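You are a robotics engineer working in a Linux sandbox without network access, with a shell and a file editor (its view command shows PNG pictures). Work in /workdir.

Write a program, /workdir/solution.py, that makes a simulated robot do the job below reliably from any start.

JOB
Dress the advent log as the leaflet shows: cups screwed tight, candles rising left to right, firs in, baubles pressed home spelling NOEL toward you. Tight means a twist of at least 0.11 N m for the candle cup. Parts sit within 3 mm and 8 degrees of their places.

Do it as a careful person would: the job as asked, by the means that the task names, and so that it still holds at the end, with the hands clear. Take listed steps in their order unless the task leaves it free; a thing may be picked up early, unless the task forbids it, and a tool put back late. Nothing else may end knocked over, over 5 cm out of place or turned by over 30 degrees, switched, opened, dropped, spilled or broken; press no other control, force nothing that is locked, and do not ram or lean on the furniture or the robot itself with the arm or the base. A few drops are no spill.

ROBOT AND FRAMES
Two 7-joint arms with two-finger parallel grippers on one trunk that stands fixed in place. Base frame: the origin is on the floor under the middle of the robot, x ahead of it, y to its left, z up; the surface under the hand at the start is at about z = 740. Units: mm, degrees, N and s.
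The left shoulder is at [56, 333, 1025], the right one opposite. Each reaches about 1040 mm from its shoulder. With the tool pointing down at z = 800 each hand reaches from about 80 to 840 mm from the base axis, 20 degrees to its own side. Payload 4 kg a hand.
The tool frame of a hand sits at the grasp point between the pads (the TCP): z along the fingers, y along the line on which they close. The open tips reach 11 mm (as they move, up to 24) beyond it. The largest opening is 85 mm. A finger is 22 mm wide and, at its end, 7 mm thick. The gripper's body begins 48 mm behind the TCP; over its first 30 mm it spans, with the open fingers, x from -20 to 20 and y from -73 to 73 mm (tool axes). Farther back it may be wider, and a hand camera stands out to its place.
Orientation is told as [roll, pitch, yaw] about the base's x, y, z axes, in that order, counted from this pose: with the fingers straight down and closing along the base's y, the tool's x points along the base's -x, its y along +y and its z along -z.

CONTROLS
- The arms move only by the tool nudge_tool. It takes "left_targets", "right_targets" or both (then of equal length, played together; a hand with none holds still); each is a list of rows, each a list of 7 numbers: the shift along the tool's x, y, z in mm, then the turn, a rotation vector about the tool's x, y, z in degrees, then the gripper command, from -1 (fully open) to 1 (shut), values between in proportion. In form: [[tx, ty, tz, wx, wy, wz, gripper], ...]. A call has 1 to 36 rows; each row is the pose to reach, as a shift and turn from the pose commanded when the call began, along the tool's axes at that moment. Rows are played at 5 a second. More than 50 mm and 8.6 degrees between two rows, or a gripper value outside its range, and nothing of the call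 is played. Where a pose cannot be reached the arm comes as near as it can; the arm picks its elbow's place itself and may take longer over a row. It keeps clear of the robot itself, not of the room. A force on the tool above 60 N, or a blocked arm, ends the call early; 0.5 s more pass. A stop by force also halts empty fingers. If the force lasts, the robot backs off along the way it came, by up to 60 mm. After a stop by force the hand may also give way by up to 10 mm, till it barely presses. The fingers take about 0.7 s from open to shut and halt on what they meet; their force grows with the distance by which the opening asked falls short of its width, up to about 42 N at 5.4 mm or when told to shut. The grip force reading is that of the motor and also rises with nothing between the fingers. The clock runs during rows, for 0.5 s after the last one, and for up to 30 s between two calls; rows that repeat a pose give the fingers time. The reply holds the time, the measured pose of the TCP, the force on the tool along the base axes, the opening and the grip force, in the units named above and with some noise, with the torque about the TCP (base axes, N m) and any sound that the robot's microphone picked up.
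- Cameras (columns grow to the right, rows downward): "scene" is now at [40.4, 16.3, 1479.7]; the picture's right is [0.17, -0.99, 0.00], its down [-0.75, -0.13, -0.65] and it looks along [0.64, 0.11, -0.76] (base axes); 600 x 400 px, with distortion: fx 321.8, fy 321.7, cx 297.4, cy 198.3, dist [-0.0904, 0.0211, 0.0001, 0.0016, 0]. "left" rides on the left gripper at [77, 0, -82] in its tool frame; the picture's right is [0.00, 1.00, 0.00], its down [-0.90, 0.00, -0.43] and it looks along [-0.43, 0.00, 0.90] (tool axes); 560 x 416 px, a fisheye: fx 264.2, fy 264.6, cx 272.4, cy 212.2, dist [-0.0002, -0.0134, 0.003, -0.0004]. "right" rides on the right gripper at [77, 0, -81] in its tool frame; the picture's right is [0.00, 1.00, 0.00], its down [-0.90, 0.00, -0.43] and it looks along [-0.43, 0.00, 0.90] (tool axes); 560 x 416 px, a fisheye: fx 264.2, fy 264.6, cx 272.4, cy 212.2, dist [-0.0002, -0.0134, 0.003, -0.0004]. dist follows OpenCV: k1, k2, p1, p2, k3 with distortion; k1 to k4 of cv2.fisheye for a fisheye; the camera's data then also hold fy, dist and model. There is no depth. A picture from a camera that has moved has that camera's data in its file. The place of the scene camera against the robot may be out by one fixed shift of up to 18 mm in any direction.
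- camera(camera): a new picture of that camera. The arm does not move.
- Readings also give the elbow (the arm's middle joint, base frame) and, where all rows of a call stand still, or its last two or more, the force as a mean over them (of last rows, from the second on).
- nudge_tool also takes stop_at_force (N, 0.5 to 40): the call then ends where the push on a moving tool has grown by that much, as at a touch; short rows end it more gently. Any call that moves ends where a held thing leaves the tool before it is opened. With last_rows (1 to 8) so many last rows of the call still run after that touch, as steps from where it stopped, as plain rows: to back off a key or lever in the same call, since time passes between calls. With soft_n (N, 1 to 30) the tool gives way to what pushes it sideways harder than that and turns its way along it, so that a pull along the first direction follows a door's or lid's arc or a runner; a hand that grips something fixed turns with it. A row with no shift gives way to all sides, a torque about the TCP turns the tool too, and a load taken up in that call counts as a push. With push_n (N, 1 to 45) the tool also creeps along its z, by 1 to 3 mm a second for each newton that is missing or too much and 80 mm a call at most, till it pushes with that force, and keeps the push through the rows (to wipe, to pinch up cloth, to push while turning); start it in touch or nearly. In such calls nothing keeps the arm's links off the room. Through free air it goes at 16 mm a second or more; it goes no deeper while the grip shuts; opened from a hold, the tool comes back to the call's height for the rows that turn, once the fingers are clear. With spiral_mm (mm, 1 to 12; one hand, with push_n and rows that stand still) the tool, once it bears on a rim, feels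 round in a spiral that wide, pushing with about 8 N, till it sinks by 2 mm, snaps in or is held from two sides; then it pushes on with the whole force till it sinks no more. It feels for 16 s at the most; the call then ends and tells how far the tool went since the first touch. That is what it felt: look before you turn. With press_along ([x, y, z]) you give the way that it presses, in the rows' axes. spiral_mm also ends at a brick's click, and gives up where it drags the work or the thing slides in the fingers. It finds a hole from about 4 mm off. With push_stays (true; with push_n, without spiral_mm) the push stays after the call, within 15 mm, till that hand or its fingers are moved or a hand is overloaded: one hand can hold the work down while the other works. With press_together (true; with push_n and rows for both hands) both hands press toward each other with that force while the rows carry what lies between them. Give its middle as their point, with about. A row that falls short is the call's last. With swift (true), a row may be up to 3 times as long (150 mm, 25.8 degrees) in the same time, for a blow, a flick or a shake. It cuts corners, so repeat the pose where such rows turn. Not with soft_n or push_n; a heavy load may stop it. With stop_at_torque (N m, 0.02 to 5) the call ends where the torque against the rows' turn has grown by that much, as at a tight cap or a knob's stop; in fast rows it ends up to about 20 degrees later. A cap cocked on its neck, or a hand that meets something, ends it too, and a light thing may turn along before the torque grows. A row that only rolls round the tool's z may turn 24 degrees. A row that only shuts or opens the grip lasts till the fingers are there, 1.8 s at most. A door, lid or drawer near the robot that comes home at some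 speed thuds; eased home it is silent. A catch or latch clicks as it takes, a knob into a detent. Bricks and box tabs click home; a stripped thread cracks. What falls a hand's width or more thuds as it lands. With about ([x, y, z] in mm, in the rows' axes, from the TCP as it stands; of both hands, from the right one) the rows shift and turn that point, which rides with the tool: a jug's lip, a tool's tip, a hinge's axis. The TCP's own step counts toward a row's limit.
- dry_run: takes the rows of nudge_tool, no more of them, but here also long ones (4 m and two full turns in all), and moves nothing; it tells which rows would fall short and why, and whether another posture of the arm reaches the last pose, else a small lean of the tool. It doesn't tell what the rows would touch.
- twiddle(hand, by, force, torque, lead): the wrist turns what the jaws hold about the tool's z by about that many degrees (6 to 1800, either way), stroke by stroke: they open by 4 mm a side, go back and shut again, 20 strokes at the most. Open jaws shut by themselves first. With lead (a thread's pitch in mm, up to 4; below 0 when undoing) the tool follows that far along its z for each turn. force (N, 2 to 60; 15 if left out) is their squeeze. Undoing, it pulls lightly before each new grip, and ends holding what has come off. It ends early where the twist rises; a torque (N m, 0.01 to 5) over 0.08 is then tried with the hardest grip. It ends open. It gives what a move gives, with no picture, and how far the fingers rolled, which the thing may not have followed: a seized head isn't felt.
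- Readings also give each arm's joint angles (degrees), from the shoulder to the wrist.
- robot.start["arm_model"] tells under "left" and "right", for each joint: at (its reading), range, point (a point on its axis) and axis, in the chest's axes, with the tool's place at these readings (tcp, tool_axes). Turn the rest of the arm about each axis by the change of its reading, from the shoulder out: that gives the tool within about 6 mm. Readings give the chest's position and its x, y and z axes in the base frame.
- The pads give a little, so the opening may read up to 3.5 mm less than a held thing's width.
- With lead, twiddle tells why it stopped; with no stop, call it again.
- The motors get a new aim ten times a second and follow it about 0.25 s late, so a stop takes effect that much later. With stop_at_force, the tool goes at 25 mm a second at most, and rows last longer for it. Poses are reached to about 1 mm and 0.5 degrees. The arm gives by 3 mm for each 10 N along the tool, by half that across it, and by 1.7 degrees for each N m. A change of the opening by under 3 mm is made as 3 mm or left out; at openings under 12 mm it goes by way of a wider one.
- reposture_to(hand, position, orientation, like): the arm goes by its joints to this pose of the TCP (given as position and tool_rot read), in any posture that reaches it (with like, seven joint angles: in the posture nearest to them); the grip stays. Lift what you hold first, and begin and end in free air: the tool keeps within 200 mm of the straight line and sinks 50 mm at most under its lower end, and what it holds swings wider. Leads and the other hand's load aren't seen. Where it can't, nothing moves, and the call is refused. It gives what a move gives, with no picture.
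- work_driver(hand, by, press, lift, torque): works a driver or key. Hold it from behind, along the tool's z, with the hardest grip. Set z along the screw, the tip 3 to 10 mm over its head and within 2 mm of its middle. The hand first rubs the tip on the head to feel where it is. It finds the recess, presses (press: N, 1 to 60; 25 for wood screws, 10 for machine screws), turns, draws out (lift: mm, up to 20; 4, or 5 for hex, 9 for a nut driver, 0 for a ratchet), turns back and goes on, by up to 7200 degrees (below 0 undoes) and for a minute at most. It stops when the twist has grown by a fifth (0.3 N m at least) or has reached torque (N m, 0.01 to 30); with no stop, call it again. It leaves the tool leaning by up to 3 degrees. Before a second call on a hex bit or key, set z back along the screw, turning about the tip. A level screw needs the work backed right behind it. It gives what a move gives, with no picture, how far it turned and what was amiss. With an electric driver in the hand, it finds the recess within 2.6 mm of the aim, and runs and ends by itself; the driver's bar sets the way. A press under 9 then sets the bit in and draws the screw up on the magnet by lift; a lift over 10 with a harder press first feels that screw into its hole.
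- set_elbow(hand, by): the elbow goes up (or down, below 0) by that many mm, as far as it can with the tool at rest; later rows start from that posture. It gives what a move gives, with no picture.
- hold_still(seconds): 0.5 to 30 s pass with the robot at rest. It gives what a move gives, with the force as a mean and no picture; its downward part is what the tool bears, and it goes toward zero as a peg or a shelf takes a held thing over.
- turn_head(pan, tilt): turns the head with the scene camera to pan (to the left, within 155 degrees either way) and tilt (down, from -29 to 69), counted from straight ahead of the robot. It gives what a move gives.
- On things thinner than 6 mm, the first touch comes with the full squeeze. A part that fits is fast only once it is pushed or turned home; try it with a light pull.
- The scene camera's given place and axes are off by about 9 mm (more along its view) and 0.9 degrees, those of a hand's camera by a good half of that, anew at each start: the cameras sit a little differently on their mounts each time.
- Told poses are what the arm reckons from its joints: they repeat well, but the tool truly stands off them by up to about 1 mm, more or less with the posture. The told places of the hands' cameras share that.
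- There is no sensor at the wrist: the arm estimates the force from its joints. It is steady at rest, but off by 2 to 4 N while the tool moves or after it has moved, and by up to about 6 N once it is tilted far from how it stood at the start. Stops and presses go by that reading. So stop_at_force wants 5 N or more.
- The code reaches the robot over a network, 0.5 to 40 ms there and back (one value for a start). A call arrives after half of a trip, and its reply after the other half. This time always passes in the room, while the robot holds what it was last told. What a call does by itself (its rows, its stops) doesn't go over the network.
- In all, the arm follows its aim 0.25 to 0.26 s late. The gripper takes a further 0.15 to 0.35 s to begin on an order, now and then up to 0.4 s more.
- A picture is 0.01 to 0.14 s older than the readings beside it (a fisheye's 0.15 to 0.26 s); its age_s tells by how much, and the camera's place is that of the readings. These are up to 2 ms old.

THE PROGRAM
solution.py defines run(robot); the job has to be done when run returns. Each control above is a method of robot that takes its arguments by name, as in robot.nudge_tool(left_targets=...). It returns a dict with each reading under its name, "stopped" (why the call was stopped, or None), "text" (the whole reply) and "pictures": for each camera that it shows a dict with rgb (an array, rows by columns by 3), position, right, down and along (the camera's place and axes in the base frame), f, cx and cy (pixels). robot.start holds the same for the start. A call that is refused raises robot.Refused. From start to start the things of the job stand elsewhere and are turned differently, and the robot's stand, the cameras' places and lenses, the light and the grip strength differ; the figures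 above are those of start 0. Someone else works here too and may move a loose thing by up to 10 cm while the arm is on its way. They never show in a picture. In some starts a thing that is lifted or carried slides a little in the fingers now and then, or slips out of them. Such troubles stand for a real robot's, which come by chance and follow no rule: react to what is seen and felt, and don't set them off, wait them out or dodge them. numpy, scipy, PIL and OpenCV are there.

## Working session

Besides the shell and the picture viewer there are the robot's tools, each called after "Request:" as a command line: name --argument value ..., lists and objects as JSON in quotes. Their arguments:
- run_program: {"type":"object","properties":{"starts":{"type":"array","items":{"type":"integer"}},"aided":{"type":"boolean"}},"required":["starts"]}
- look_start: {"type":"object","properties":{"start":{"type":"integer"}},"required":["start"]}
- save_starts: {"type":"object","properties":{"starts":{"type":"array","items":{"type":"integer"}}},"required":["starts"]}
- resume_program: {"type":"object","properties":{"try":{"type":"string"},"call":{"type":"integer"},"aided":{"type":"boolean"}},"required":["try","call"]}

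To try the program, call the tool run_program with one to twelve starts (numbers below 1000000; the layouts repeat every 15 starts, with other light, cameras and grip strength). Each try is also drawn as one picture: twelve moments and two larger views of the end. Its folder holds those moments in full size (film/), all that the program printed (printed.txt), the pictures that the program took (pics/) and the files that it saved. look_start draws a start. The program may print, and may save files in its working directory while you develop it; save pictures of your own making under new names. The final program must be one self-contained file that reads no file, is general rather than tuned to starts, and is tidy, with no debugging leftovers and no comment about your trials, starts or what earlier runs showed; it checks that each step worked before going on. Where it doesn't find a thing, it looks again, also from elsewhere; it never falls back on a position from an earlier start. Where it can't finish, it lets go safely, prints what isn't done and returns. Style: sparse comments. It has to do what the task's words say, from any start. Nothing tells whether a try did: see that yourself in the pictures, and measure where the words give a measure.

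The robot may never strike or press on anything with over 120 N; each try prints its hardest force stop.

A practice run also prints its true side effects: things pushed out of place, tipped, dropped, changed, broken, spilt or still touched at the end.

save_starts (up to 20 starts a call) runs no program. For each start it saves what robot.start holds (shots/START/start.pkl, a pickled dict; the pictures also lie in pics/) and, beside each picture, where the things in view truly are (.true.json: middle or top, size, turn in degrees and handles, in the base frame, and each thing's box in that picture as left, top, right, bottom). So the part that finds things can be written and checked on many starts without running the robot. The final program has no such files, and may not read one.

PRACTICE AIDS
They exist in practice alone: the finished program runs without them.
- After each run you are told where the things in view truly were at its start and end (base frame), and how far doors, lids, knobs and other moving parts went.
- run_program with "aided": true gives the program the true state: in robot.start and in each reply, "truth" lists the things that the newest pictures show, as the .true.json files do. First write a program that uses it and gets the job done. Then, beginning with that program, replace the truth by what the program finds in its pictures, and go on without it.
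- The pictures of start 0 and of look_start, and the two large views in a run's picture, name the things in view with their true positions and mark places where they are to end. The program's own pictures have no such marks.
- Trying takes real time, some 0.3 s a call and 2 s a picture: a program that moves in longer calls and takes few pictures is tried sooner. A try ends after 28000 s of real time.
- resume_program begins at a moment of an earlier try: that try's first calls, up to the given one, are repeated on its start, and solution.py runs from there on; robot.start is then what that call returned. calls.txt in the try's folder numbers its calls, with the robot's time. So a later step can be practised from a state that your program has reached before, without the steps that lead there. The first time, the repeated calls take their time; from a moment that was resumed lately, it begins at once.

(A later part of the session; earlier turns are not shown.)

```bash
cd /workdir/dev; cat p5_things.py
```

```text
# ---------------------------------------------------------------- parts

def turned(*profile):
    """Convex pieces of a solid of revolution, from its (height, radius) pairs."""
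    ring = heading(np.arange(0.0, 360.0, 15.0))
    return [np.vstack([ring * r + UP * z for z, r in pair]) for pair in zip(profile, profile[1:])]


def slab(bottom, low_width, top, top_width):
    return np.array([(x, side * width / 2, z) for x in (-2, 2) for side in (-1, 1)
                     for z, width in ((bottom, low_width), (top, top_width))], float)


def stance(axis, front):
    front = unit(front - (front @ axis) * axis)
    return np.column_stack([front, np.cross(axis, front), axis])


# Strokes of the letters and numerals, as (mm to the right, mm up from their middle).
GLYPHS = {
    'N': [[(-6.4, -9.5), (-6.4, 9.7)], [(-9, 9.7), (-4.9, 9.7), (6.2, -9), (6.5, 9.7)], [(4, 9.7), (9, 9.7)]],
    'O': [[(7.8 * np.cos(a), 9.7 * np.sin(a)) for a in np.linspace(0, 2 * np.pi, 17)]],
    'E': [[(6.3, 4), (6.3, 7.2), (-8, 7.2)], [(-4.1, 7.2), (-4.1, -13.5), (7, -13.5), (8, -7)],
          [(-4.1, -2.5), (3.7, -2.5)], [(3.7, 1), (3.7, -6)]],
    'L': [[(-8, 9.7), (-0.5, 9.7)], [(-4.2, 9.7), (-4.2, -10), (6.5, -10), (8, -4)]],
    '1': [[(-4.5, 6), (0.5, 8.5), (0.5, -9)], [(-4, -9), (4.5, -9)]],
    '2': [[(-5, 5), (-2.5, 8.5), (2, 8.5), (3.7, 4.5), (2, 0), (-5, -8), (5, -8)]],
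    '3': [[(-4.5, 6.5), (-1, 8.8), (2.7, 6.5), (2, 2.5), (-1, 1), (3.3, -1.5), (3.8, -5.5), (0, -9), (-5, -7.5)]],
    '4': [[(2, -9.5), (2, 8.5), (-6, -4), (6, -4)]],
}


class Thing:
    """A part. Its own origin is at its foot, its z runs up along it and its x out of its front."""
    name, tint, pieces, length, width, opening = '', '', (), 0.0, 0.0, 0.0
    best_seen = 35.0
    LEGIBLE = 0.45

    def __init__(self, foot, R=None):
        self.foot, self.R = np.array(foot, float), turn([0, 0, 180]) if R is None else R
        self.match = self.cover = 0.0
        self.holder = None

    @property
    def axis(self):
        return self.R[:, 2]

    @property
    def front(self):
        return self.R[:, 0]

    @property
    def tilt(self):
        return angle_between(self.axis, UP)

    @property
    def middle(self):
        return self.point(self.length / 2)

    def point(self, height):
        return self.foot + height * self.axis

    def solids(self):
        return [self.foot + piece @ self.R.T for piece in self.pieces]

    def bulk(self):
        return self.solids()

    def body(self):
        return np.vstack(self.bulk())

    def sink(self, depth):
        """Leaves so much of the foot out of the outline as is hidden in a hole."""
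        return self

    def copy(self):
        return copy.copy(self)

    def rotate(self, rotation, pivot):
        self.foot, self.R = pivot + rotation @ (self.foot - pivot), rotation @ self.R

    def evidence(self, view):
        """Pixels that speak for the part, and those that speak against it."""
        own = view.tint(self.tint)
        return own, (1 - own) * np.maximum(view.tint('table'), view.tint('wood') * (view.light > -0.33))

    def fit(self, views, shifts=(20, 20, 0), turns=(0, 0, 0), axes=np.eye(3), pivot=None, hidden=(), blurs=(3, 1.2)):
        """Moves the part till its outline lies on the pictures; shifts and turns tell how far it may be off."""
        foot, R = self.foot, self.R
        pivot = foot if pivot is None else pivot
        spread = vec(*shifts, *turns)
        free = np.flatnonzero(spread)
        windows = [w for w in (Window(view, self, hidden) for view in views) if w.shape]
        state = np.zeros(6)

        def misses(values, blur):
            self.foot, self.R = foot, R
            self.rotate(turn(axes @ values[3:]), pivot)
            self.foot = self.foot + axes @ values[:3]
            return np.concatenate([w.misses(self, blur) for w in windows] + [values[free] / spread[free]])

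        for blur in blurs if len(free) else ():
            now = misses(state, blur)
            for _ in range(6):
                probes = np.diag([0.6] * 3 + [1.5] * 3)[free]
                slope = np.array([misses(state + d, blur) - misses(state - d, blur) for d in probes])
                step = np.linalg.lstsq(slope.T / 2, -now, rcond=None)[0] @ probes
                tries = [(misses(state + share * step, blur), share) for share in (0.5, 1, 2)]
                then, share = min(tries, key=lambda t: t[0] @ t[0])
                if then @ then > 0.997 * (now @ now):
                    break
                now, state = then, state + share * step
        misses(state, 1)
        right, wrong, area = np.sum([w.tally(self) for w in windows] + [np.zeros(3)], 0)
        self.match, self.cover = right / (right + wrong + 1e-6), right / (area + 1e-6)
        return self

    def find_again(self, views, hidden):
        """Measures the part where it rests; False if it is not there."""
        return self.fit(views, (12, 12, 0), hidden=hidden).match > 0.8 and self.cover > 0.4

    def refit(self, views, p, R, hidden):
        """Measures the part between the pads of a tool, which let it slide and swing only in their plane."""
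        return self.fit(views, (5, 0.4, 5), (1, 8, 1), R, p, hidden)

    def read_front(self, views):
        """Turns the part's front to where its letter or numeral is seen; returns how well that matched."""
        height, glyph = self.label()
        spins, rises = np.meshgrid(np.arange(-180.0, 180.0), np.arange(-13.0, 13.1, 0.5))
        radius = self.girth(height + rises)
        points = self.foot + (heading(spins) * radius[..., None] + (height + rises)[..., None] * UP) @ self.R.T
        normals = unit(points - self.hub(height + rises))
        near = slice(180 - 42, 180 + 43)
        flat = np.dstack([radius * np.sin(np.radians(spins)), rises])[:, near]
        line = np.vstack([np.linspace(a, b, 25) for stroke in GLYPHS[glyph] for a, b in zip(stroke, stroke[1:])])
        wanted = np.array([np.exp(-(norm(flat[:, :, None] - line - (0, rise)).min(-1) / 1.3) ** 2).ravel()
                           for rise in np.arange(-3, 3.1, 0.75)])
        scores = np.zeros(360)
        for view in views:
            ink = view.at(self.ink(view), points)
            weight = np.clip(3 * np.sum(normals * unit(view.origin - points), -1) - 0.9, 0, 1)
            for i in range(360):
                w, seen = (np.roll(image, 180 - i, 1)[:, near].ravel() for image in (weight, ink))
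                if w.mean() > 0.45:
                    a, b = wanted - (wanted @ w)[:, None] / w.sum(), seen - seen @ w / w.sum()
                    scores[i] = max(scores[i], *(a @ (w * b) / np.sqrt(a ** 2 @ w * ((b * b + 0.003) @ w))))
        if scores.max() > self.LEGIBLE:
            self.R = self.R @ turn([0, 0, scores.argmax() - 180])
        return scores.max()


class Window:
    """The piece of a picture around a part."""

    def __init__(self, view, thing, hidden):
        pixels = view.project(thing.body())
        self.view = view
        self.low = np.clip(pixels.min(0) - 18, 0, view.size).astype(int)
        high = np.clip(pixels.max(0) + 18, 0, view.size).astype(int)
        self.shape = tuple(high - self.low)[::-1] if (high - self.low).min() > 20 else None
        if self.shape:
            shown = 1 - cv2.dilate(self.draw(hidden), np.ones((3, 3)))
            self.own, self.bare = (e[self.low[1]:high[1], self.low[0]:high[0]] * shown for e in thing.evidence(view))

    def draw(self, solids):
        return self.view.draw(solids, self.low, self.shape, 4)

    def misses(self, thing, blur):
        mask = self.draw(thing.solids())
        return 2 * cv2.GaussianBlur(mask * self.bare - (1 - mask) * self.own, (0, 0), blur).ravel()

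    def tally(self, thing):
        mask = self.draw(thing.solids())
        ring = cv2.dilate(mask, np.ones((13, 13))) - mask
        return (mask * self.own).sum(), (mask * self.bare + ring * self.own).sum(), mask.sum()


class Group(Thing):
    """Several parts of one colour that stand fixed to each other."""

    def __init__(self, origin, members):
        super().__init__(origin, np.eye(3))
        self.tint = members[0].tint
        self.pieces = [solid - origin for member in members for solid in member.solids()]


class Cup(Thing):
    name, tint, length, width, opening = 'cup', 'brass', 28.0, 30.0, 46.0
    best_seen = 45.0
    pieces = turned((0, 15), (28, 15))

    def grips(self):
        return [(self.point(27.5), tool(yaw)) for yaw in by_nearness(-30)]

    def evidence(self, view):
        own, bare = super().evidence(view)
        if self.holder is None:
            own = np.maximum(own, view.tint('wood') * (view.light < -0.36))
        return own, (1 - own) * bare


class Candle(Thing):
    name, tint, width, opening = 'candle', 'red', 22.0, 40.0
    LENGTHS = (62.0, 77.0, 92.0, 107.0)

    def __init__(self, foot, R=None, length=62.0, sunk=0.0):
        super().__init__(foot, R)
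        self.length = length
        self.sink(sunk)

    def sink(self, depth):
        self.pieces = turned(*[(z, 11) for z in np.linspace(depth, self.length - 12, 4)], (self.length - 6, 2))
        return self

    def grips(self):
        return [(self.point(self.length - 15), tool(azimuth(self.front) + 180 + aside, lean))
                for lean in (22, 28, 15) for aside in (0, 10, -10, 20, -20)]

    def label(self):
        return self.length - 31.5, str(self.LENGTHS.index(self.length) + 1)

    def girth(self, heights):
        return np.full_like(heights, 11)

    def hub(self, heights):
        return self.point(heights[..., None])

    def ink(self, view):
        return np.clip(np.exp(view.logs[..., 1]), 0, 0.8)


class Fir(Thing):
    name, tint, length, width, opening = 'fir', 'green', 92.0, 4.0, 24.0
    best_seen = 0.0
    crown = [slab(11.5, 48, 34, 23), slab(34, 34.5, 57.5, 16.5), slab(57.5, 21.5, 91, 0.5)]
    pieces = crown + [slab(0, 30, 12, 30)]

    def sink(self, depth):
        self.pieces = self.crown if depth else Fir.pieces
        return self

    def grips(self):
        return [(self.point(72), tool(azimuth(self.front) + side)) for side in (90, -90)]


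class Bauble(Thing):
    name, tint, length, width, opening = 'bauble', 'brass', 67.0, 45.0, 58.0
    RADIUS, STEM, LYING = 22.5, 44.5, 62.0
    COLOURS = {'N': 'red', 'O': 'champagne', 'E': 'blue', 'L': 'copper'}
    pieces = turned((0, 2.0), (14, 2.5)) + turned((14, 7.3), (23, 7.3))
    ball = np.vstack(turned(*[(44.5 - 22.5 * np.cos(a), 22.5 * np.sin(a)) for a in np.linspace(0, np.pi, 11)]))

    def __init__(self, centre, letter, R=None):
        super().__init__(centre, R)
        self.letter, self.foot = letter, self.foot - self.STEM * self.axis

    @property
    def middle(self):
        return self.point(self.STEM)

    def bulk(self):
        return self.solids() + [self.sphere()]

    def sink(self, depth):
        self.pieces = Bauble.pieces[1:] if depth else Bauble.pieces
        return self

    def grips(self):
        poses = [tool(azimuth(self.front) + 180 + aside, lean) for lean in (22, 16) for aside in (0, 8, -8, 16, -16)]
        return [(self.middle - 7 * R[:, 2], R) for R in poses]

    def sphere(self):
        return self.foot + self.ball @ self.R.T

    def label(self):
        return self.STEM + 4.5, self.letter

    def girth(self, heights):
        return np.sqrt(self.RADIUS ** 2 - (heights - self.STEM) ** 2)

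    def hub(self, heights):
        return self.middle

    def ink(self, view):
        return view.tint('red') if self.letter == 'O' else np.clip(np.exp(view.logs.min(-1)), 0, 0.9)

    def circle(self, view, search=7.0):
        """The ball's middle by its outline in one picture, and the share of the outline that shows."""
        centre = self.middle
        a, b = across(unit(centre - view.origin))
        distance = norm(centre - view.origin)
        radius = (self.RADIUS - 0.5) * distance / np.sqrt(distance ** 2 - self.RADIUS ** 2)
        around = heading(np.arange(0.0, 360.0, 5.0))[:, :2]
        steps = np.arange(-2 * search - 3, 2 * search + 3, 0.25)
        points = centre + (radius + steps)[:, None, None] * (around @ np.array([a, b]))
        colours = np.dstack([view.at(image, points) for image in (view.light, 2.5 * view.warm, 2.5 * view.yellow)])
        edge = np.tanh(norm(ndimage.gaussian_filter1d(colours, 1.5 * distance / 150, 0, order=1)) * distance / 6)
        shifts = np.arange(-search, search + 0.1, 0.5)
        tries = np.array(list(itertools.product(shifts, shifts, np.arange(-1.5, 1.6, 0.5))))
        basis = np.column_stack([around, np.ones(len(around))])
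        rim, columns = tries @ basis.T, np.arange(len(around))
        rows = np.round((rim - steps[0]) / 0.25).astype(int)
        outside = edge[np.minimum(rows + 10, len(steps) - 1), columns]
        best = (edge[rows, columns] - 0.4 * outside).mean(1).argmax()
        near = np.clip(rows[best] + np.arange(-5, 6)[:, None], 0, len(steps) - 1)
        weight = edge[near, columns] ** 3 + 1e-6
        found, strength = np.average(steps[near], 0, weight), edge[near, columns].max(0)
        fit = least_squares(lambda x: (basis @ x - found) * strength, tries[best], loss='soft_l1', f_scale=0.25).x
        seen = centre + fit[0] * a + fit[1] * b
        share = np.mean((abs(basis @ fit - found) < 0.6) & (strength > 0.35))
        return view.origin + (seen - view.origin) * radius / (radius + fit[2]), share

    def fit_ball(self, views, spread=(20, 20, 0.3), axes=np.eye(3)):
        rows, shares = [axes.T / vec(*spread)[:, None]], []
        targets = [rows[0] @ self.middle]
        for view in views:
            centre, share = self.circle(view)
            shares.append(share)
            if share > 0.35:
                along, scale = unit(centre - view.origin), norm(centre - view.origin) / 150
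                rows.append(np.array([*across(along), along / 6 / scale]) * share / (0.5 * scale))
                targets.append(rows[-1] @ centre)
        self.foot = np.linalg.lstsq(np.vstack(rows), np.concatenate(targets), rcond=None)[0] - self.STEM * self.axis
        self.roundness = max(shares)
        return self

    def likeness(self, view):
        """How well a picture shows a mirror ball of this letter's colour here, from 0 to 1."""
        centre, share = self.circle(view)
        a, b = across(unit(centre - view.origin))
        disc = np.array([centre + u * a + v * b for u in range(-18, 19, 3) for v in range(-18, 19, 3)
                         if np.hypot(u, v) < 19])
        colour = view.at(view.tint(self.COLOURS[self.letter]), disc).mean()
        glitter = view.at(view.light, disc).std()
        return share * min(colour / 0.5, 1) * min(glitter / 0.12, 1)

    def fit_pin(self, views, hidden=()):
        return self.fit(views, (0, 0, 0), (15, 15, 0), self.R, self.middle, [self.sphere(), *hidden], (2, 1))

    def find_again(self, views, hidden):
        if self.fit_ball(views).roundness < 0.6 or self.likeness(views[0]) < 0.5:
            return False
        if not self.holder:
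            self.fit_pin(views, hidden)
            if abs(self.tilt - self.LYING) < 7:
                self.rotate(turn(unit(np.cross(UP, self.axis)) * (self.LYING - self.tilt)), self.middle)
        return True

    def refit(self, views, p, R, hidden):
        return self.fit_ball(views, (5, 0.4, 5), R).fit_pin(views, hidden)

    def find_pin(self, views):
        """Tries the ways in which a bauble can lie, and keeps the one that the pictures bear out."""
        centre, best = self.middle, (-np.inf, None)
        for tilt, yaw in itertools.product((self.LYING, 82, 102), range(0, 360, 6)):
            R = turn([0, 0, yaw]) @ turn([0, -tilt, 0]) @ turn([0, 0, -90])
            points = centre - np.linspace(25, 43, 7)[:, None] * R[:, 2]
            score = 0.0
            for view in views:
                clear = norm(np.cross(unit(points - view.origin), centre - view.origin)) > self.RADIUS + 1
                own, bare = (view.at(e, points) for e in self.evidence(view))
                score += (clear * (own - 0.7 * bare)).sum() / norm(centre - view.origin)
            best = max(best, (score, R), key=lambda b: b[0])
        self.rotate(best[1] @ self.R.T, centre)
        return self.fit_pin(views)
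```

```bash
cd /workdir/dev; cat p6_table.py p7_hand.py
```

```text
# ---------------------------------------------------------------- the table

def cell_of(points):
    cells = np.round((np.asarray(points)[..., :2] - GRID[0, 0]) / CELL).astype(int)
    cells = np.clip(cells, 0, np.array(GRID.shape[:2]) - 1)
    return cells[..., 0], cells[..., 1]


def footprint(solid):
    mask = np.zeros(GRID.shape[:2], np.uint8)
    corners = np.round((solid[:, 1::-1] - GRID[0, 0, ::-1]) / CELL * 16).astype(np.int32)
    return cv2.fillConvexPoly(mask, cv2.convexHull(corners), 1, cv2.LINE_8, 4) > 0


def room_around(blocked):
    return ndimage.distance_transform_edt(~blocked) * CELL


def facing(board):
    return turn([0, 0, board.yaw - 90])


class Table:
    """What stands where, as last seen."""
    FAR_EDGE = 800.0

    def __init__(self):
        self.log = self.pick_rack = self.candle_rack = None
        self.things, self.fitted = [], {}
        self.clutter = np.zeros(GRID.shape[:2], bool)

    @property
    def boards(self):
        return [board for board in (self.log, self.pick_rack, self.candle_rack) if board]

    def floor(self):
        heights = np.full(GRID.shape[:2], TABLE)
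        for board in self.boards:
            heights[board.clearance(GRID) < 0] = board.top
        return heights

    def heights(self, skip=()):
        heights = np.maximum(self.floor(), TABLE + 18 * self.clutter)
        for thing in self.everything(skip):
            for solid in thing.bulk():
                heights = np.maximum(heights, footprint(solid) * solid[:, 2].max())
        return heights

    def everything(self, skip=()):
        return [thing for thing in self.things + list(self.fitted.values()) if thing not in skip]

    def solids(self, skip=()):
        return [solid for thing in self.everything(skip) for solid in thing.bulk()]

    def loose(self, kind):
        return [thing for thing in self.things if isinstance(thing, kind)]

    def forget(self, thing):
        self.things = [other for other in self.things if other is not thing]
        self.fitted = {place: other for place, other in self.fitted.items() if other is not thing}

    def move_board(self, board, pose):
        """Takes a new pose for a board and for what it holds."""
        spin, old = turn([0, 0, pose[2] - board.yaw]), at_height(board.pose, 0)
        for thing in self.everything():
            if thing.holder == board.name:
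                thing.rotate(spin, old)
                thing.foot = thing.foot + at_height(pose, 0) - old
        board.pose = vec(*pose)

    def track(self, board, view, spot=None):
        """Follows a board into a close picture; returns how far it had moved, or None if it does not show."""
        seen = type(board)(*board.pose)
        if not seen.snap([view], 8.0, spot):
            return None
        moved = norm(seen.place(board.marks) - board.place(board.marks)).min()
        self.move_board(board, seen.pose)
        return moved

    def find_boards(self, views):
        found = []
        for kind, old in zip((Log, PickRack, CandleRack), (self.log, self.pick_rack, self.candle_rack)):
            board = kind.find(views, [b for b in found if b])
            if board and old:
                if kind is Log:
                    board.pose[2] += 180 * round((old.yaw - board.yaw) / 180)
                    board.snap(views)
                if kind is not Log or norm((board.pose - old.pose) * (1, 1, 2)) > 6:
                    self.move_board(old, board.pose)
            found.append(old or board)
        self.log, self.pick_rack, self.candle_rack = found

    def read(self, views):
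        """Takes stock of all that the pictures show."""
        self.find_boards(views)
        self.things = []
        if self.candle_rack:
            self.things += self.racked_candles(views)
        if self.pick_rack:
            self.things += self.racked_firs(views)
        for letter in 'NOEL':
            if ('bauble', 'NOEL'.index(letter)) not in self.fitted:
                self.things += self.find_bauble(views, letter)
        self.things += self.find_cups(views)
        self.find_clutter(views)

    def peaks(self, view, image, lift, radius, least):
        """Places on the table and the boards where a colour fills a disc, the best first."""
        points = level(0)
        points[..., 2] = self.floor() + lift
        seen = view.at(image * view.unobstructed() * view.without(self.solids(), 3), points)
        seen = cv2.GaussianBlur(seen, (0, 0), radius / CELL / 1.5) * (GRID[..., 0] < self.FAR_EDGE + 40)
        tops = (seen >= ndimage.maximum_filter(seen, 9)) & (seen > least)
        return points[tops][np.argsort(-seen[tops])][:12]

    def find_cups(self, views):
        cups = []
        for view in views:
            for point in self.peaks(view, view.tint('brass'), 17, 12, 0.4):
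                cup = Cup(point - 17 * UP).fit([view], hidden=self.solids())
                if cup.match > 0.72 and cup.cover > 0.65:
                    cups.append((norm(cup.foot - view.origin) / cup.match, cup))
        kept = []
        for _, cup in sorted(cups, key=lambda pair: pair[0]):
            if all(norm(cup.middle - other.middle) > 27 for other in kept):
                kept.append(cup)
        return kept

    def find_bauble(self, views, letter):
        rack, found = self.pick_rack, []
        for view in views:
            spots = self.peaks(view, view.tint(Bauble.COLOURS[letter]), Bauble.RADIUS, 15, 0.3)
            guesses = [Bauble(spot, letter) for spot in spots]
            for hole in rack.holes if rack else ():
                guesses.append(Bauble(rack.place(hole, rack.top - 14 + Bauble.STEM), letter, facing(rack)))
                guesses[-1].holder = rack.name
            for ball in guesses:
                ball.fit_ball([view])
                in_place = not ball.holder or norm((rack.place(rack.holes) - ball.foot)[:, :2]).min() < 7
                score = ball.likeness(view) * in_place
                if score > 0.55:
                    found.append((score + 0.1 * bool(ball.holder) - norm(ball.middle - view.origin) / 2000, ball))
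        if not found:
            return []
        ball = max(found, key=lambda pair: pair[0])[1]
        return [ball if ball.holder else ball.find_pin(views)]

    def racked_firs(self, views):
        rack, firs = self.pick_rack, []
        for slot in rack.slots:
            fir = Fir(rack.place(slot, rack.top - 12), facing(rack)).sink(12)
            fir.holder = rack.name
            if fir.fit(views, (4, 4, 0)).match > 0.6 and fir.cover > 0.3:
                firs.append(fir)
        return firs

    def racked_candles(self, views):
        """Finds which length of candle stands in which hole of the rack."""
        rack = self.candle_rack

        def candles(lengths):
            return [Candle(rack.place(hole, rack.top - 12), facing(rack), length, 12)
                    for hole, length in zip(rack.holes, lengths) if length]

        def misfit(lengths):
            masks = (w.draw([s for candle in candles(lengths) for s in candle.solids()]) for w in windows)
            return sum((m * (w.bare + 0.2 * (1 - w.own)) + (1 - m) * w.own).sum() for m, w in zip(masks, windows))

        lengths = [Candle.LENGTHS[-1]] * 4
        whole = Group(rack.place((0, 0)), candles(lengths))
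        near = [s for thing in self.fitted.values() for s in thing.bulk()]
        windows = [w for w in (Window(view, whole, near) for view in views) if w.shape]
        for _ in range(3):
            for i in range(4):
                lengths[i] = min((0,) + Candle.LENGTHS, key=lambda x: misfit(lengths[:i] + [x] + lengths[i + 1:]))
            if any(lengths):
                spin = 4 * (np.count_nonzero(lengths) > 1)
                group = Group(rack.place((0, 0)), candles(lengths)).fit(views, (8, 8, 0), (0, 0, spin), hidden=near)
                rack.pose = vec(*group.foot[:2], rack.yaw + azimuth(group.front))
        found = candles(lengths)
        for candle in found:
            candle.holder = rack.name
        return found

    def find_clutter(self, views):
        """Marks what is neither bare table nor a known thing, the floor beside the table included."""
        known = self.solids() + [solid for board in self.boards for solid in board.solids()]
        bare, other, seen = np.zeros((3, *GRID.shape[:2]), bool)
        for view in views:
            free = view.unobstructed()
            shown, table = view.at(free * view.without(known, 9), level(TABLE + 4)) > 0.5, view.tint('table')
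            is_table = view.at(table, level(TABLE + 4)) > 0.7
            bare, other = bare | (shown & is_table), other | (shown & ~is_table)
            seen |= view.at(free, level(TABLE)) > 0.5
        self.clutter = ndimage.binary_opening((other & ~bare) | ~seen, np.ones((2, 2)))

    def free_spot(self, near, side, room, avoid=False, skip=()):
        blocked = (self.heights(skip) > TABLE) | avoid | (GRID[..., 0] > 700) | (side * GRID[..., 1] > 520)
        space = room_around(blocked)
        cost = norm(GRID - near[:2]) + 12 * np.maximum(room - space, 0) + 2 * np.maximum(40 - side * GRID[..., 1], 0)
        best = np.unravel_index(cost.argmin(), cost.shape)
        if space[best] < 0.6 * room:
            raise Trouble('there is no free place on the table')
        return at_height(GRID[best], TABLE)

    def log_route(self, goal):
        """Poses that lead the log to face the robot near the goal, and keep it off the racks and the other kit."""
        log = self.log
        fixed = self.clutter & (log.clearance(GRID) > 15)
        fixed |= GRID[..., 0] > max(self.FAR_EDGE - 20, np.vstack(log.solids())[:, 0].max() + 14)
        for board in self.boards[1:]:
            fixed |= board.clearance(GRID) < 0
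        movable = np.zeros_like(fixed)
        for thing in self.things:
            movable |= footprint(thing.body()) & (not thing.holder)
        xs, ys = log.pose[0] + 12 * np.arange(-30, 8), log.pose[1] + 12 * np.arange(-18, 19)
        yaws = np.arange(-180.0, 180.0, 7.5)
        centres = np.stack(np.meshgrid(xs, ys, indexing='ij'), -1)
        outline = [(x, y) for x in np.linspace(-180, 180, 25) for y in np.linspace(-57, 57, 5)]
        spaces = room_around(fixed), room_around(movable)
        cells = [cell_of(centres[:, :, None] + Log(0, 0, yaw).place(outline)[:, :2]) for yaw in yaws]
        hard, soft = (np.stack([space[c].min(-1) for c in cells], -1) for space in spaces)
        toll = 1 + np.maximum(28 - hard, 0) ** 2 / 20 + 1.5 * (soft < 22) + 10 * (abs(wrap(2 * yaws)) < 1)
        start = (30, 18, int(np.round((wrap(log.yaw) + 180) / 7.5)) % len(yaws))
        allowed = hard >= min(10, hard[start])
        front = int(np.flatnonzero(yaws == -90)[0])
        finish = norm((centres - goal) * (1, 0.7)) ** 2 / 60 + 8 * (soft[..., front] < 40)
        finish += np.maximum(45 - hard[..., front], 0)
        moves = [(np.array(m), norm(vec(*m) * (1, 1, 1.5))) for m in itertools.product((-1, 0, 1), repeat=3) if any(m)]
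        queue, before = [(0.0, start, None)], {}
        while queue:
            cost, node, parent = heapq.heappop(queue)
            if node in before:
                continue
            before[node] = parent
            if node == ():
                break
            if node[2] == front:
                heapq.heappush(queue, (cost + finish[node[:2]], (), node))
            for (i, j, k), length in moves:
                step = (node[0] + i, node[1] + j, (node[2] + k) % len(yaws))
                if 0 <= step[0] < len(xs) and 0 <= step[1] < len(ys) and allowed[step] and step not in before:
                    heapq.heappush(queue, (cost + 0.3 * length * toll[step], step, node))
        if () not in before:
            raise Trouble('there is no room to turn the log')
        route, node = [], before[()]
        while node is not None:
            route.insert(0, (xs[node[0]], ys[node[1]], yaws[node[2]]))
            node = before[node]
        route = np.array([log.pose] * 2 + route[1:] + route[-1:])
        route[:, 2] = np.unwrap(route[:, 2], period=360)
        return ndimage.uniform_filter1d(route, 3, 0, mode='nearest')


# ---------------------------------------------------------------- hands

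CAMERA = vec(77, 0, -82)


def gripper(gap):
    """Points on the outside of the fingers, the gripper's body and the camera, in the tool's frame."""
    tip, half = tip_reach(gap), gap / 2
    points = [(x, side * (half + y), tip - up)
              for up, thick in ((0, 7), (9, 8.5), (18, 10), (28, 12), (37, 14), (44, 23), (51, 32))
              for side in (-1, 1) for x in (-11, 0, 11) for y in (0, thick / 2, thick)]
    wide = 63 + gap / 8.5
    points += [(x, y, z) for z, deep in ((-48, 20), (-78, 30)) for x in (-deep, 0, deep)
               for y in np.linspace(-wide, wide, 13)]
    points += list(itertools.product((40, 55, 77, 100), (-24, -8, 8, 24), (-105, -85, -64)))
    ring = heading(np.arange(0.0, 360.0, 20.0))
    return np.vstack([points, ring * 45 - 90 * UP, ring * 62 - 165 * UP])


class Hand(Arm):
    def __init__(self, link, name, table):
        super().__init__(link, name)
        self.table, self.mount, self.sightings = table, np.zeros(6), []
        self.held = self.hold = None

    def look(self):
        return View(self.link.call('camera', camera=self.name)['pictures'][self.name], self.mount)

    def points(self, p, R, gap):
        local = gripper(gap)
        if self.held:
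            here, facing = self.pose()
            local = np.vstack([local, (self.carried().body() - here) @ facing])
        return p + local @ R.T

    def headroom(self, p, R, gap, heights):
        points = p + gripper(gap) @ R.T
        return (points[:, 2] - heights[cell_of(points)]).min()

    def go(self, p, R, rest=2):
        """Travels to a pose, high enough to clear all that is near the way."""
        a = self.aim[0]
        way = np.linspace(a, p, 12)[:, None, None, :2]
        near = norm(GRID - way).min(0) < 140
        top = self.table.heights()[near].max(initial=TABLE) if self.table.things else TABLE + 115
        hang = -min(self.points(np.zeros(3), facing, self.opening)[:, 2].min() for facing in (self.aim[1], R))
        self.travel(p, R, top + hang + 22, rest)

    def park(self):
        self.opening = MAX_GAP
        p, R = vec(370, self.side * 380, 1090), tool(-self.side * 22, 27)
        if self.off(p, R) > 8 or self.gap < 80:
            self.go(p, R)
            self.untwist()

    def leaned(self, p, R, pivot, most):
        """The pose, tipped about a point toward the shoulder as far as it takes to reach it; None if that is too far."""
        axis = unit(np.cross(UP, self.shoulder - pivot))
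        for angle in np.arange(0, most + 0.1, min(4.0, max(most / 3, 1))):
            tip = turn(axis * angle)
            if self.reaches(pivot + tip @ (p - pivot), tip @ R):
                return pivot + tip @ (p - pivot), tip @ R
        return None

    def gaze(self, target, yaw, lean, distance):
        """The pose from which the camera has a point in the middle of its picture, as far as the arm allows."""
        R = tool(yaw, lean)
        return self.leaned(target - R @ (vec(-0.38, 0, 0.925) * distance + CAMERA), R, target, 36)

    def peer(self, target, yaw, lean, distance):
        """Takes a picture of a point, as nearly from the asked side as the arm and the room allow."""
        heights = ndimage.maximum_filter(self.table.heights(), 7)
        self.opening = MAX_GAP
        for farther, aside in itertools.product((0, 35, 70, 120), (0, -15, 15, -35, 35)):
            pose = self.gaze(target, yaw + aside, lean, distance + farther)
            if pose and self.headroom(*pose, MAX_GAP, heights) > 15:
                self.go(*pose)
                return self.look()
        raise Trouble(f'the {self.name} hand cannot look at {np.round(target)}')

    def watch(self, other):
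        """Goes to where the camera sees the other hand's part from the side; False if there is no such place."""
        thing, (p, R) = other.carried(), other.pose()
        target, heights = thing.point(10), self.table.heights()
        working = np.vstack([other.balls(p - drop * UP, R, other.gap + 10) for drop in (-30, 0, 30)])
        grown, best = ndimage.maximum_filter(heights, 7), (np.inf, None)
        for distance, yaw in itertools.product((250, 280, 310, 350), range(-100, 101, 10)):
            pose = self.gaze(target, yaw, 32, distance)
            if pose and self.headroom(*pose, MAX_GAP, grown) > 15 and apart(self.balls(*pose, MAX_GAP), working) > 12:
                sight = np.linspace(pose[0] + pose[1] @ CAMERA, target, 30)[:-3]
                blocked = (sight[:, 2] < grown[cell_of(sight)]).any()
                blocked |= apart(np.column_stack([sight, np.zeros(len(sight))]), working[:len(working) // 3]) < 5
                aside = angle_between(at_height(target - sight[0], 0), R[:, 1])
                cost = distance + 200 * blocked + 2 * abs(min(aside, 180 - aside) - thing.best_seen)
                best = min(best, (cost, pose), key=lambda pair: pair[0])
        if best[1] is not None:
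            self.opening = MAX_GAP
            self.go(*best[1])
        return best[1] is not None

    def calibrate(self, angles):
        log = self.table.log
        middle = log.place((0, 0))
        ahead = azimuth(middle - self.shoulder)
        views = [self.peer(middle, ahead + self.side * aside, lean, distance) for aside, lean, distance in angles]
        sightings = self.sightings + [(Log.find(views, near=log.pose) or Log(*log.pose), views)]
        self.mount, self.sightings = calibrate(sightings), sightings
        self.table.move_board(log, sightings[-1][0].pose)

    def lower(self, p, R=None, force=9.0):
        """Comes down to a pose, and stops at a touch on the way."""
        if not self.move(p, R, step=5.0, stop_at_force=force):
            raise Trouble(f'the {self.name} hand met something on its way down')

    def squeeze(self, width):
        self.opening = 0.0
        self.play([self.aim], rest=0)
        self.play([self.aim], rest=1)
        if not width - 4 < self.gap < width + 2.5 or self.gap < 1.5:
            raise Trouble(f'the {self.name} fingers closed to {self.gap:.0f} mm instead of {width:.0f} mm')

    def grasp(self, thing, p, R):
        """Grips a part at a pose below the hand; the pads draw it to their middle and square it."""
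        self.lower(p, R)
        self.settle(p, R, 0.8)
        self.squeeze(thing.width)
        p, R = self.pose()
        pads = R[:, 1]
        if isinstance(thing, Fir):
            thing.rotate(turn_onto(thing.front * np.sign(thing.front @ pads), pads), p)
        elif not isinstance(thing, Bauble):
            thing.rotate(turn_onto(thing.axis, thing.axis - (thing.axis @ pads) * pads), p)
        grasped = thing.middle if isinstance(thing, Bauble) else thing.point((p - thing.foot) @ thing.axis)
        thing.foot = thing.foot - ((grasped - p) @ pads) * pads
        self.table.forget(thing)
        thing.holder = self.name
        self.attach(thing.sink(0))

    def check_grip(self):
        if not self.held.width - 4 < self.gap < self.held.width + 2.5 or self.gap < 1.5:
            raise Trouble(f'the {self.held.name} has left the fingers')

    def attach(self, thing):
        p, R = self.pose()
        self.held, self.hold = thing, ((thing.foot - p) @ R, R.T @ thing.R)

    def carried(self):
        p, R = self.pose()
        self.held.foot, self.held.R = p + R @ self.hold[0], R @ self.hold[1]
        return self.held

    def placing(self, foot, R):
        """The tool's pose that brings the held part to a foot and an orientation."""
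        facing = R @ self.hold[1].T
        return foot - facing @ self.hold[0], facing

    def upright(self, yaw):
        """The held part's orientation when it stands upright with the tool at that yaw."""
        facing = turn_onto(tool(0) @ self.hold[1][:, 2], UP) @ tool(0)
        return turn([0, 0, yaw - yaw_of(facing)]) @ facing @ self.hold[1]

    def let_go(self, play=9.0, rise=50.0):
        self.open_to(min(self.gap + play, MAX_GAP))
        self.held = None
        p, R = self.aim
        self.move(self.within_reach(p + rise * unit(UP - R[:, 2]), R), step=14.0, rest=2)

    def press(self, force):
        """Pushes straight down; True if something was heard to snap."""
        self.play([self.aim], rest=5, push_n=force, press_along=(-UP @ self.aim[1]).tolist())
        return 'snap' in self.link.state['text']
```

```bash
cd /workdir/dev; cat p8_job.py
```

```text
# ---------------------------------------------------------------- the job

POKES = [np.zeros(3)] + [r * heading(a) for r, step in ((1.3, 60), (2.6, 30)) for a in range(0, 360, step)]


class Job:
    ATTEMPTS = 5

    def __init__(self, robot):
        self.link, self.table = Link(robot), Table()
        self.left, self.right = self.hands = [Hand(self.link, name, self.table) for name in ('left', 'right')]
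        self.views = []

    def other(self, hand):
        return self.left if hand is self.right else self.right

    # ---- looking

    def overview(self):
        for hand in self.hands:
            hand.park()
        self.views = [hand.look() for hand in self.hands]
        return self.views

    def survey(self):
        self.table.read(self.overview())

    def find_log(self):
        self.table.find_boards(self.overview())
        if not self.table.log:
            raise Trouble('the log is not in sight')
        for hand in self.hands:
            hand.calibrate([(20, 15, 290), (55, 10, 230), (90, 15, 210), (35, 30, 220)])
            hand.park()

    def sharpen(self):
        for hand in self.hands:
            hand.calibrate([(-25, 0, 150), (45, 5, 260), (125, 0, 160)])
            hand.park()

    def follow(self, hand, board, spot):
        """Looks for a board from where the hand is; returns how far it had moved."""
        view, before = hand.look(), board.place(spot)
        if self.table.track(board, view, spot) is None:
            self.table.find_boards([view, self.other(hand).look()])
            self.table.track(board, view, spot)
        return norm(board.place(spot) - before)

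    def measure(self, thing, views):
        if not thing.find_again(views, self.table.solids([thing])):
            raise Trouble(f'the {thing.name} is no longer where it was seen')

    def study_ball(self, hand, ball):
        """Measures a lying bauble and its pin from straight above."""
        view = hand.peer(ball.middle, -hand.side * 40, -18, 170)
        self.measure(ball, [view])
        ball.find_pin([view] + self.views)
        return view

    # ---- gripping

    def first_clear(self, hand, thing, poses, opening):
        """The first of the poses that the hand reaches, and can come down to without touching anything else."""
        heights = self.table.heights([thing])
        for margin in (5, 3, 1):
            grown = ndimage.maximum_filter(heights, margin)
            for p, R in poses:
                if hand.headroom(p, R, opening, grown) > 1.5 and hand.reaches(p, R) and hand.reaches(p + 30 * UP, R):
                    return p, R
        return None

    def grip(self, hand, thing, grips, measure):
        """Hovers over a part, measures it again from there, and grips it by the first good one of its grips."""
        for _ in range(3):
            grip = self.first_clear(hand, thing, grips(), thing.opening)
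            if grip is None:
                raise Trouble(f'the {thing.name} cannot be gripped where it is')
            p, R = grip
            hand.opening = thing.opening
            hand.go(hand.within_reach(p + 62 * UP, R), R)
            measure(hand.look())
            alike = [(q, S) for q, S in grips() if norm(rotvec_of(R.T @ S)) < 9]
            again = self.first_clear(hand, thing, alike, thing.opening)
            if again and norm(again[0] - p) < 12:
                p, R = again
                hand.move(hand.within_reach(p + 36 * UP, R), R, rest=0)
                return hand.grasp(thing, p, R)
        raise Trouble(f'the {thing.name} does not stay where it was seen')

    def pick(self, hand, thing, grips, measure):
        self.grip(hand, thing, grips, measure)
        if not hand.shift(26 * UP, step=9.0, rest=0):
            raise Trouble(f'the {thing.name} did not come up: {self.link.state["stopped"]}')

    def top_grips(self, hand, ball):
        across_pin = azimuth(ball.axis)
        yaws = sorted(by_nearness(0), key=lambda y: abs(wrap(2 * y)) + abs(wrap(y + across_pin + hand.side * 60)) / 6)
        poses = [(ball.middle + 7 * UP, tool(across_pin + y)) for y in yaws if abs(wrap(2 * y)) <= 100]
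        return [pose for pose in (hand.leaned(*pose, ball.middle, 16) for pose in poses) if pose]

    def set_aside(self, thing, avoid=False):
        """Moves a loose part to a free place on its side of the table."""
        hand = self.left if isinstance(thing, Bauble) else self.right
        if not hand.reaches(thing.middle + 40 * UP, tool(-hand.side * 60)):
            hand = self.other(hand)
        if isinstance(thing, Bauble):
            above = self.study_ball(hand, thing)
            self.pick(hand, thing, lambda: self.top_grips(hand, thing), lambda v: self.measure(thing, [v, above]))
        else:
            self.pick(hand, thing, thing.grips, lambda view: self.measure(thing, [view]))
        self.put_down(hand, avoid)

    def put_down(self, hand, avoid=False):
        """Sets the held part on a free place of the table: a bauble lying, anything else upright."""
        thing = hand.carried()
        spot = self.table.free_spot(vec(425, hand.side * 335), hand.side, 65, avoid)
        if isinstance(thing, Bauble):
            pads = hand.pose()[1][:, 1]
            hinge = unit(np.cross(UP, thing.axis)) if thing.tilt > 30 else pads
            laid = turn(hinge * np.clip(Bauble.LYING - thing.tilt, -25, 65)) @ thing.R
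            turns = [turn([0, 0, yaw - azimuth(-laid[:, 2])]) @ laid for yaw in by_nearness(-90)]
            poses = [hand.placing(spot + Bauble.RADIUS * UP - Bauble.STEM * R[:, 2], R) for R in turns]
        else:
            poses = [hand.placing(spot, hand.upright(yaw)) for yaw in by_nearness(yaw_of(hand.aim[1]))]
        pose = self.first_clear(hand, thing, [(p + 1.5 * UP, R) for p, R in poses], hand.gap + 12)
        if pose is None:
            raise Trouble(f'there is no way to put the {thing.name} down')
        p, R = pose
        hand.go(p + 14 * UP, R, rest=0)
        hand.check_grip()
        hand.move(p - 5 * UP, step=2.0, stop_at_force=6, rest=0)
        thing.holder = None
        self.table.things.append(hand.carried())
        hand.let_go(12)

    # ---- the log

    def bring_log(self):
        table = self.table
        for _ in range(8):
            self.survey()
            between = np.mean([board.pose[1] for board in table.boards[1:]] or [0])
            route = table.log_route(vec(490, np.clip(between, -40, 60)))
            if norm(route[-1, :2] - table.log.pose[:2]) < 30 and abs(wrap(table.log.yaw + 90)) < 3:
                return
            swept = np.min([Log(*pose).clearance(GRID) for pose in route], 0)
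            swept = np.minimum(swept, Log(*route[-1]).clearance(GRID) - 14)
            for thing in [t for t in table.things if not t.holder and swept[cell_of(t.body())].min() < 16]:
                self.set_aside(thing, swept < 12)
                for hand in self.hands:
                    hand.park()
            self.drag_log(route)
        raise Trouble('the log does not come to its place')

    def plan_drag(self, route):
        """A pinch of an outer stud for each hand, and how many poses of the route the two can follow."""
        def ways(hand, stud):
            found = []
            for yaw, lean in itertools.product(range(0, 360, 20), (8, -8, 20, -20)):
                poses, roll = [], None
                for pose in route:
                    poses.append(Log(*pose).pinch(stud, yaw, lean))
                    q = hand.posture(*poses[-1])
                    if q is None or (roll is not None and abs(q[6] - roll) > 70):
                        poses.pop()
                        break
                    roll = q[6]
                found.append(((stud, yaw, lean), [hand.balls(*pose, 24) for pose in poses]))
            return [way for way in found if len(way[1]) > 1 and hand.reaches(*hover(hand, way[0]))]

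        def hover(hand, pinch):
            p, R = self.table.log.pinch(*pinch)
            return hand.within_reach(p + 60 * UP, R), R

        best = (0, None, 0)
        for studs in itertools.permutations((Log.studs[0], Log.studs[3])):
            uncrossed = [np.subtract(*Log(*pose).place(studs)[:, 1]) > -45 for pose in route]
            for (left, a), (right, b) in itertools.product(*map(ways, self.hands, studs)):
                room = np.minimum.accumulate([apart(*pair) * ok for *pair, ok in zip(a, b, uncrossed)] + [-1.0])
                count = int(np.argmax(room < 4))
                score = count + min(room[count - 1], 45) / 15 - (abs(left[2]) + abs(right[2])) / 20
                best = max(best, (score, (left, right), count), key=lambda entry: entry[0])
        if best[2] < min(len(route), 4):
            raise Trouble('the studs of the log are out of reach')
        return best[1:]

    def drag_log(self, route):
        """Slides the log by its outer studs, as far along the route as the arms go."""
        log = self.table.log
        pinches, count = self.plan_drag(route)
        for hand, pinch in zip(self.hands, pinches):
            p, R = log.pinch(*pinch)
            hand.opening = 26
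            hand.go(hand.within_reach(p + 60 * UP, R), R)
            if self.follow(hand, log, pinch[0]) > 12:
                return self.release_log()
            p, R = log.pinch(*pinch)
            hand.move(p + 16 * UP, R, rest=0)
            hand.lower(p)
            hand.settle(p, R, 0.8)
            hand.squeeze(5.5)
        route = route[:count] + log.pose - route[0]
        route = np.array([np.interp(np.arange(0, count - 0.9, 0.5), range(count), column) for column in route.T]).T
        for first in range(0, len(route), 30):
            spins = [(turn([0, 0, pose[2] - log.yaw]), at_height(pose, 0)) for pose in route[first:first + 30]]
            ways = [[(to + spin @ (hand.aim[0] - at_height(log.pose, 0)), spin @ hand.aim[1]) for spin, to in spins]
                    for hand in self.hands]
            rows = {f'{hand.name}_targets': hand.rows(way) for hand, way in zip(self.hands, ways)}
            stopped = self.link.call('nudge_tool', **rows)['stopped']
            for hand, way in zip(self.hands, ways):
                hand.aim = hand.pose() if stopped else way[-1]
            reached = np.argmin([norm(p - self.left.aim[0]) for p, _ in ways[0]]) if stopped else len(spins) - 1
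            self.table.move_board(log, route[first + reached])
            if stopped:
                break
        self.release_log()

    def release_log(self):
        for hand in self.hands:
            if hand.gap < 15:
                hand.open_to(24)
        for hand in self.hands:
            if hand.aim[0][2] < Log.top + 60:
                hand.move(hand.within_reach(hand.aim[0] + 45 * UP, hand.aim[1]), rest=0)

    # ---- putting parts into their seats

    def seated_pose(self, hand, seat, turns):
        heights = self.table.heights()
        for R in turns():
            pose = hand.placing(seat.foot, R)
            if hand.reaches(*pose) and hand.headroom(*pose, hand.gap + 8, heights) > 0:
                return pose
        raise Trouble(f'the {hand.held.name} cannot be brought to its place')

    def has_slid(self, hand, view):
        """Whether the hand's own camera shows the held part elsewhere than it was gripped."""
        thing = hand.carried()
        seen = thing.copy().refit([view], *hand.pose(), self.table.solids())
        ends = ((thing.foot, seen.foot), (thing.middle, seen.middle))
        return max(norm(np.cross(unit(was - view.origin), now - was)) for was, now in ends) > 3

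    def check_hold(self, hand, seat, doubt):
        """Looks at the held part; in doubt, the other hand's camera helps to measure it."""
        hand.check_grip()
        view, watcher, thing = hand.look(), self.other(hand), hand.carried()
        if (self.has_slid(hand, view) or doubt) and watcher.watch(hand):
            views = [view, seat.board.anchor(watcher.look(), seat.spot)]
            seen = thing.copy().refit(views, *hand.pose(), self.table.solids())
            watcher.park()
            if seen.match > 0.7 and norm(seen.middle - thing.middle) < 15:
                thing.foot, thing.R = seen.foot, seen.R
        if seat.board is self.table.log and isinstance(thing, (Candle, Bauble)):
            thing.read_front([view])
        hand.attach(thing)

    def offer(self, hand, seat, turns, doubt):
        """Carries the held part to just over its seat, and measures both."""
        for _ in range(3):
            p, R = self.seated_pose(hand, seat, turns)
            hand.go(hand.within_reach(p + (seat.depth + 32) * UP, R), R)
            hand.check_grip()
            if self.follow(hand, seat.board, seat.spot) < 6:
                break
        p, R = self.seated_pose(hand, seat, turns)
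        hand.lower(p + (seat.depth + 12) * UP, R)
        self.check_hold(hand, seat, doubt)

    def proud(self, hand, seat):
        return hand.carried().foot[2] - seat.foot[2]

    def feel_in(self, hand, seat, turns, pokes):
        """Lowers the part at the seat and, while it meets the rim, at points around it; True once it is in."""
        p, R = self.seated_pose(hand, seat, turns)
        for poke in pokes:
            start = p + poke + (seat.depth + 3.5) * UP
            hand.move(start, R, step=10.0)
            hand.settle(start, R, 0.6)
            hand.move(hand.aim[0] - (seat.depth + 4.5) * UP, step=2.0, stop_at_force=6, rest=0)
            if self.proud(hand, seat) > seat.depth / 2:
                hand.press(10)
            hand.check_grip()
            if self.proud(hand, seat) < seat.depth / 2:
                return True
            hand.shift(5 * UP, rest=0)
        return False

    def insert(self, hand, seat, turns, forces=()):
        for doubt, pokes in ((False, POKES[:1]), (True, POKES[:7]), (True, POKES)):
            self.offer(hand, seat, turns, doubt)
            if self.feel_in(hand, seat, turns, pokes):
                break
        else:
            raise Trouble(f'the {hand.held.name} does not go in')
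        for force in forces:
            if 'snap' in self.link.state['text'] or hand.press(force):
                break

    def leave(self, hand, seat):
        thing = hand.carried()
        thing.foot, thing.R, thing.holder = seat.foot, stance(UP, thing.front), seat.board.name
        hand.let_go()
        return thing.sink(seat.depth)

    # ---- the parts

    def nearest(self, things, hand, what):
        if not things:
            raise Trouble(f'{what} is not in sight')
        return min(things, key=lambda thing: norm(thing.middle - hand.shoulder))

    def fit_cup(self, index):
        hand, log = self.right, self.table.log
        seat = Seat(log, Log.studs[index], 11, 8)
        cup = self.nearest(self.table.loose(Cup), hand, 'a cup')
        self.pick(hand, cup, cup.grips, lambda view: self.measure(cup, [view]))
        self.insert(hand, seat, lambda: map(hand.upright, by_nearness(-30)))
        p, R = hand.carried().foot + 27.5 * UP, tool(yaw_of(hand.aim[1]))
        hand.held = None
        if hand.off(p, R) > 1.5:
            hand.open_to(44)
            hand.move(p, R)
        for _ in range(4):
            text = self.link.call('twiddle', hand=hand.name, by=1440, force=20, torque=0.2, lead=1.0)['text']
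            hand.aim, hand.opening = hand.pose(), hand.gap
            if 'twist' in text:
                break
        else:
            raise Trouble('the cup does not get tight')
        hand.let_go(4)
        cup = Cup(log.place(seat.spot))
        cup.holder = log.name
        self.table.fitted['cup', index] = cup

    def fit_candle(self, index):
        hand, table, length = self.right, self.table, Candle.LENGTHS[index]
        seat = Seat(table.log, Log.studs[index], 28, 14)
        candle = self.nearest([c for c in table.loose(Candle) if c.length == length], hand, 'the candle')
        aside = hand.peer(candle.point(length - 30), azimuth(candle.front) + 140, 15, 190)
        self.pick(hand, candle, candle.grips, lambda view: self.measure(candle, [view, aside]))
        self.insert(hand, seat, lambda: [facing(table.log)], (8,))
        table.fitted['candle', index] = self.leave(hand, seat)

    def fit_fir(self, index):
        hand, table = self.left, self.table
        seat = Seat(table.log, Log.slots[index], 0, 12)
        fir = self.nearest(table.loose(Fir), hand, 'a fir')
        ahead = hand.peer(fir.middle, azimuth(fir.front) + 180, 22, 180)
        table.track(table.pick_rack, ahead)
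        self.measure(fir, [ahead])

        def grips():
            return [pose for pose in (hand.leaned(*grip, fir.point(60), 6) for grip in fir.grips()) if pose]

        def turns():
            both = [facing(table.log), turn([0, 0, 180]) @ facing(table.log)]
            return sorted(both, key=lambda R: abs(wrap(yaw_of(R @ hand.hold[1].T) - (90 if index else -90))))

        self.pick(hand, fir, grips, lambda view: None)
        self.insert(hand, seat, turns, (15, 25))
        table.fitted['fir', index] = self.leave(hand, seat)

    def stand_in_rack(self, ball):
        """Takes a lying bauble with the hand aslant, and stands it in a free hole of the rack."""
        hand, table, rack = self.left, self.table, self.table.pick_rack

        def grips():
            poses = [tool(azimuth(ball.axis) + aside, lean) for lean in (-30, -36) for aside in (0, 12, -12)]
            return [(ball.middle - 7 * R[:, 2], R) for R in poses]

        above = self.study_ball(hand, ball)
        if abs(ball.tilt - Bauble.LYING) > 10 or not self.first_clear(hand, ball, grips(), 64):
            self.set_aside(ball)
            above = self.study_ball(hand, ball)
        self.pick(hand, ball, grips, lambda view: self.measure(ball, [view, above]))
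        heights = ndimage.maximum_filter(table.heights(), 5)
        seats = [Seat(rack, hole, 0, 14) for hole in rack.holes]
        free = [seat for seat in seats if all(norm((t.foot - seat.foot)[:2]) > 30 for t in table.things)]
        for yaw, seat in itertools.product(by_nearness(90), free):
            pose = hand.placing(seat.foot, hand.upright(yaw))
            if hand.reaches(*pose) and hand.headroom(*pose, 56, heights) > 5:
                break
        else:
            raise Trouble('no hole of the rack can be reached')
        self.insert(hand, seat, lambda: map(hand.upright, by_nearness(yaw)))
        table.things.append(self.leave(hand, seat))

    def turn_to_front(self, hand, thing, yaw, within):
        """Twists a standing part where it is, till its letter or numeral is seen to face a way."""
        for _ in range(8):
            view = hand.peer(thing.point(thing.label()[0]), yaw + 180, 28, 150)
            self.measure(thing, [view])
            off = wrap(azimuth(thing.front) - yaw) if thing.read_front([view]) > thing.LEGIBLE else 95.0
            if abs(off) < within:
                return
            top = thing.point(thing.length - 15)
            spins = [(top, tool(start)) for start in by_nearness(-hand.side * 90 + off / 2)
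                     if all(self.first_clear(hand, thing, [(top, tool(start - share * off))], thing.opening)
                            for share in np.linspace(0, 1, 7))]
            holder = thing.holder
            self.grip(hand, thing, lambda: [(thing.point(thing.length - 15), R) for _, R in spins], lambda view: None)
            hand.move(hand.aim[0], turn([0, 0, -off]) @ hand.aim[1])
            thing.holder = hand.carried() and holder
            self.table.things.append(thing.sink(14))
            hand.let_go()
        raise Trouble(f'the front of the {thing.name} is not found')

    def fit_bauble(self, index):
        hand, table = self.left, self.table
        seat = Seat(table.log, Log.holes[index], 0, 14)
        ball = self.nearest([b for b in table.loose(Bauble) if b.letter == 'NOEL'[index]], hand, 'the bauble')
        if not ball.holder:
            self.stand_in_rack(ball)
        self.turn_to_front(hand, ball, 190, 25)

        def measure(view):
            self.measure(ball, [view])
            ball.read_front([view])

        self.pick(hand, ball, ball.grips, measure)
        self.insert(hand, seat, lambda: [facing(table.log)], (20, 32, 45))
        table.fitted['bauble', index] = self.leave(hand, seat)

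    # ---- the order of things

    def recover(self):
        """Frees the hands after a mishap."""
        for hand in self.hands:
            hand.aim = hand.pose()
        for hand in sorted(self.hands, key=lambda hand: bool(hand.held)):
            with contextlib.suppress(Trouble):
                if hand.held and hand.gap > 1.5:
                    hand.shift(30 * UP, rest=0)
                    self.put_down(hand)
                elif hand.aim[0][2] < 900 or hand.held:
                    hand.let_go(12)
                hand.park()

    def attempt(self, name, step, *arguments):
        for _ in range(self.ATTEMPTS):
            try:
                if arguments:
                    self.survey()
                step(*arguments)
                return True
            except Trouble as trouble:
                print(f'{name}: {trouble}')
                self.recover()
        return False

    def run(self):
        if not (self.attempt('finding the log', self.find_log) and self.attempt('placing the log', self.bring_log)):
            return
        self.attempt('looking at the log', self.sharpen)
        for i in range(4):
            self.attempt(f'cup {i + 1}', self.fit_cup, i)
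        for i in (3, 2, 1, 0):
            self.attempt(f'candle {i + 1}', self.fit_candle, i)
        for i in (1, 0):
            self.attempt(f'fir {i + 1}', self.fit_fir, i)
        lying = {ball.letter for ball in self.table.loose(Bauble) if not ball.holder}
        for i in sorted(range(4), key=lambda i: 'NOEL'[i] in lying):
            self.attempt(f'bauble {"NOEL"[i]}', self.fit_bauble, i)
        self.survey()


def run(robot):
    Job(robot).run()
```

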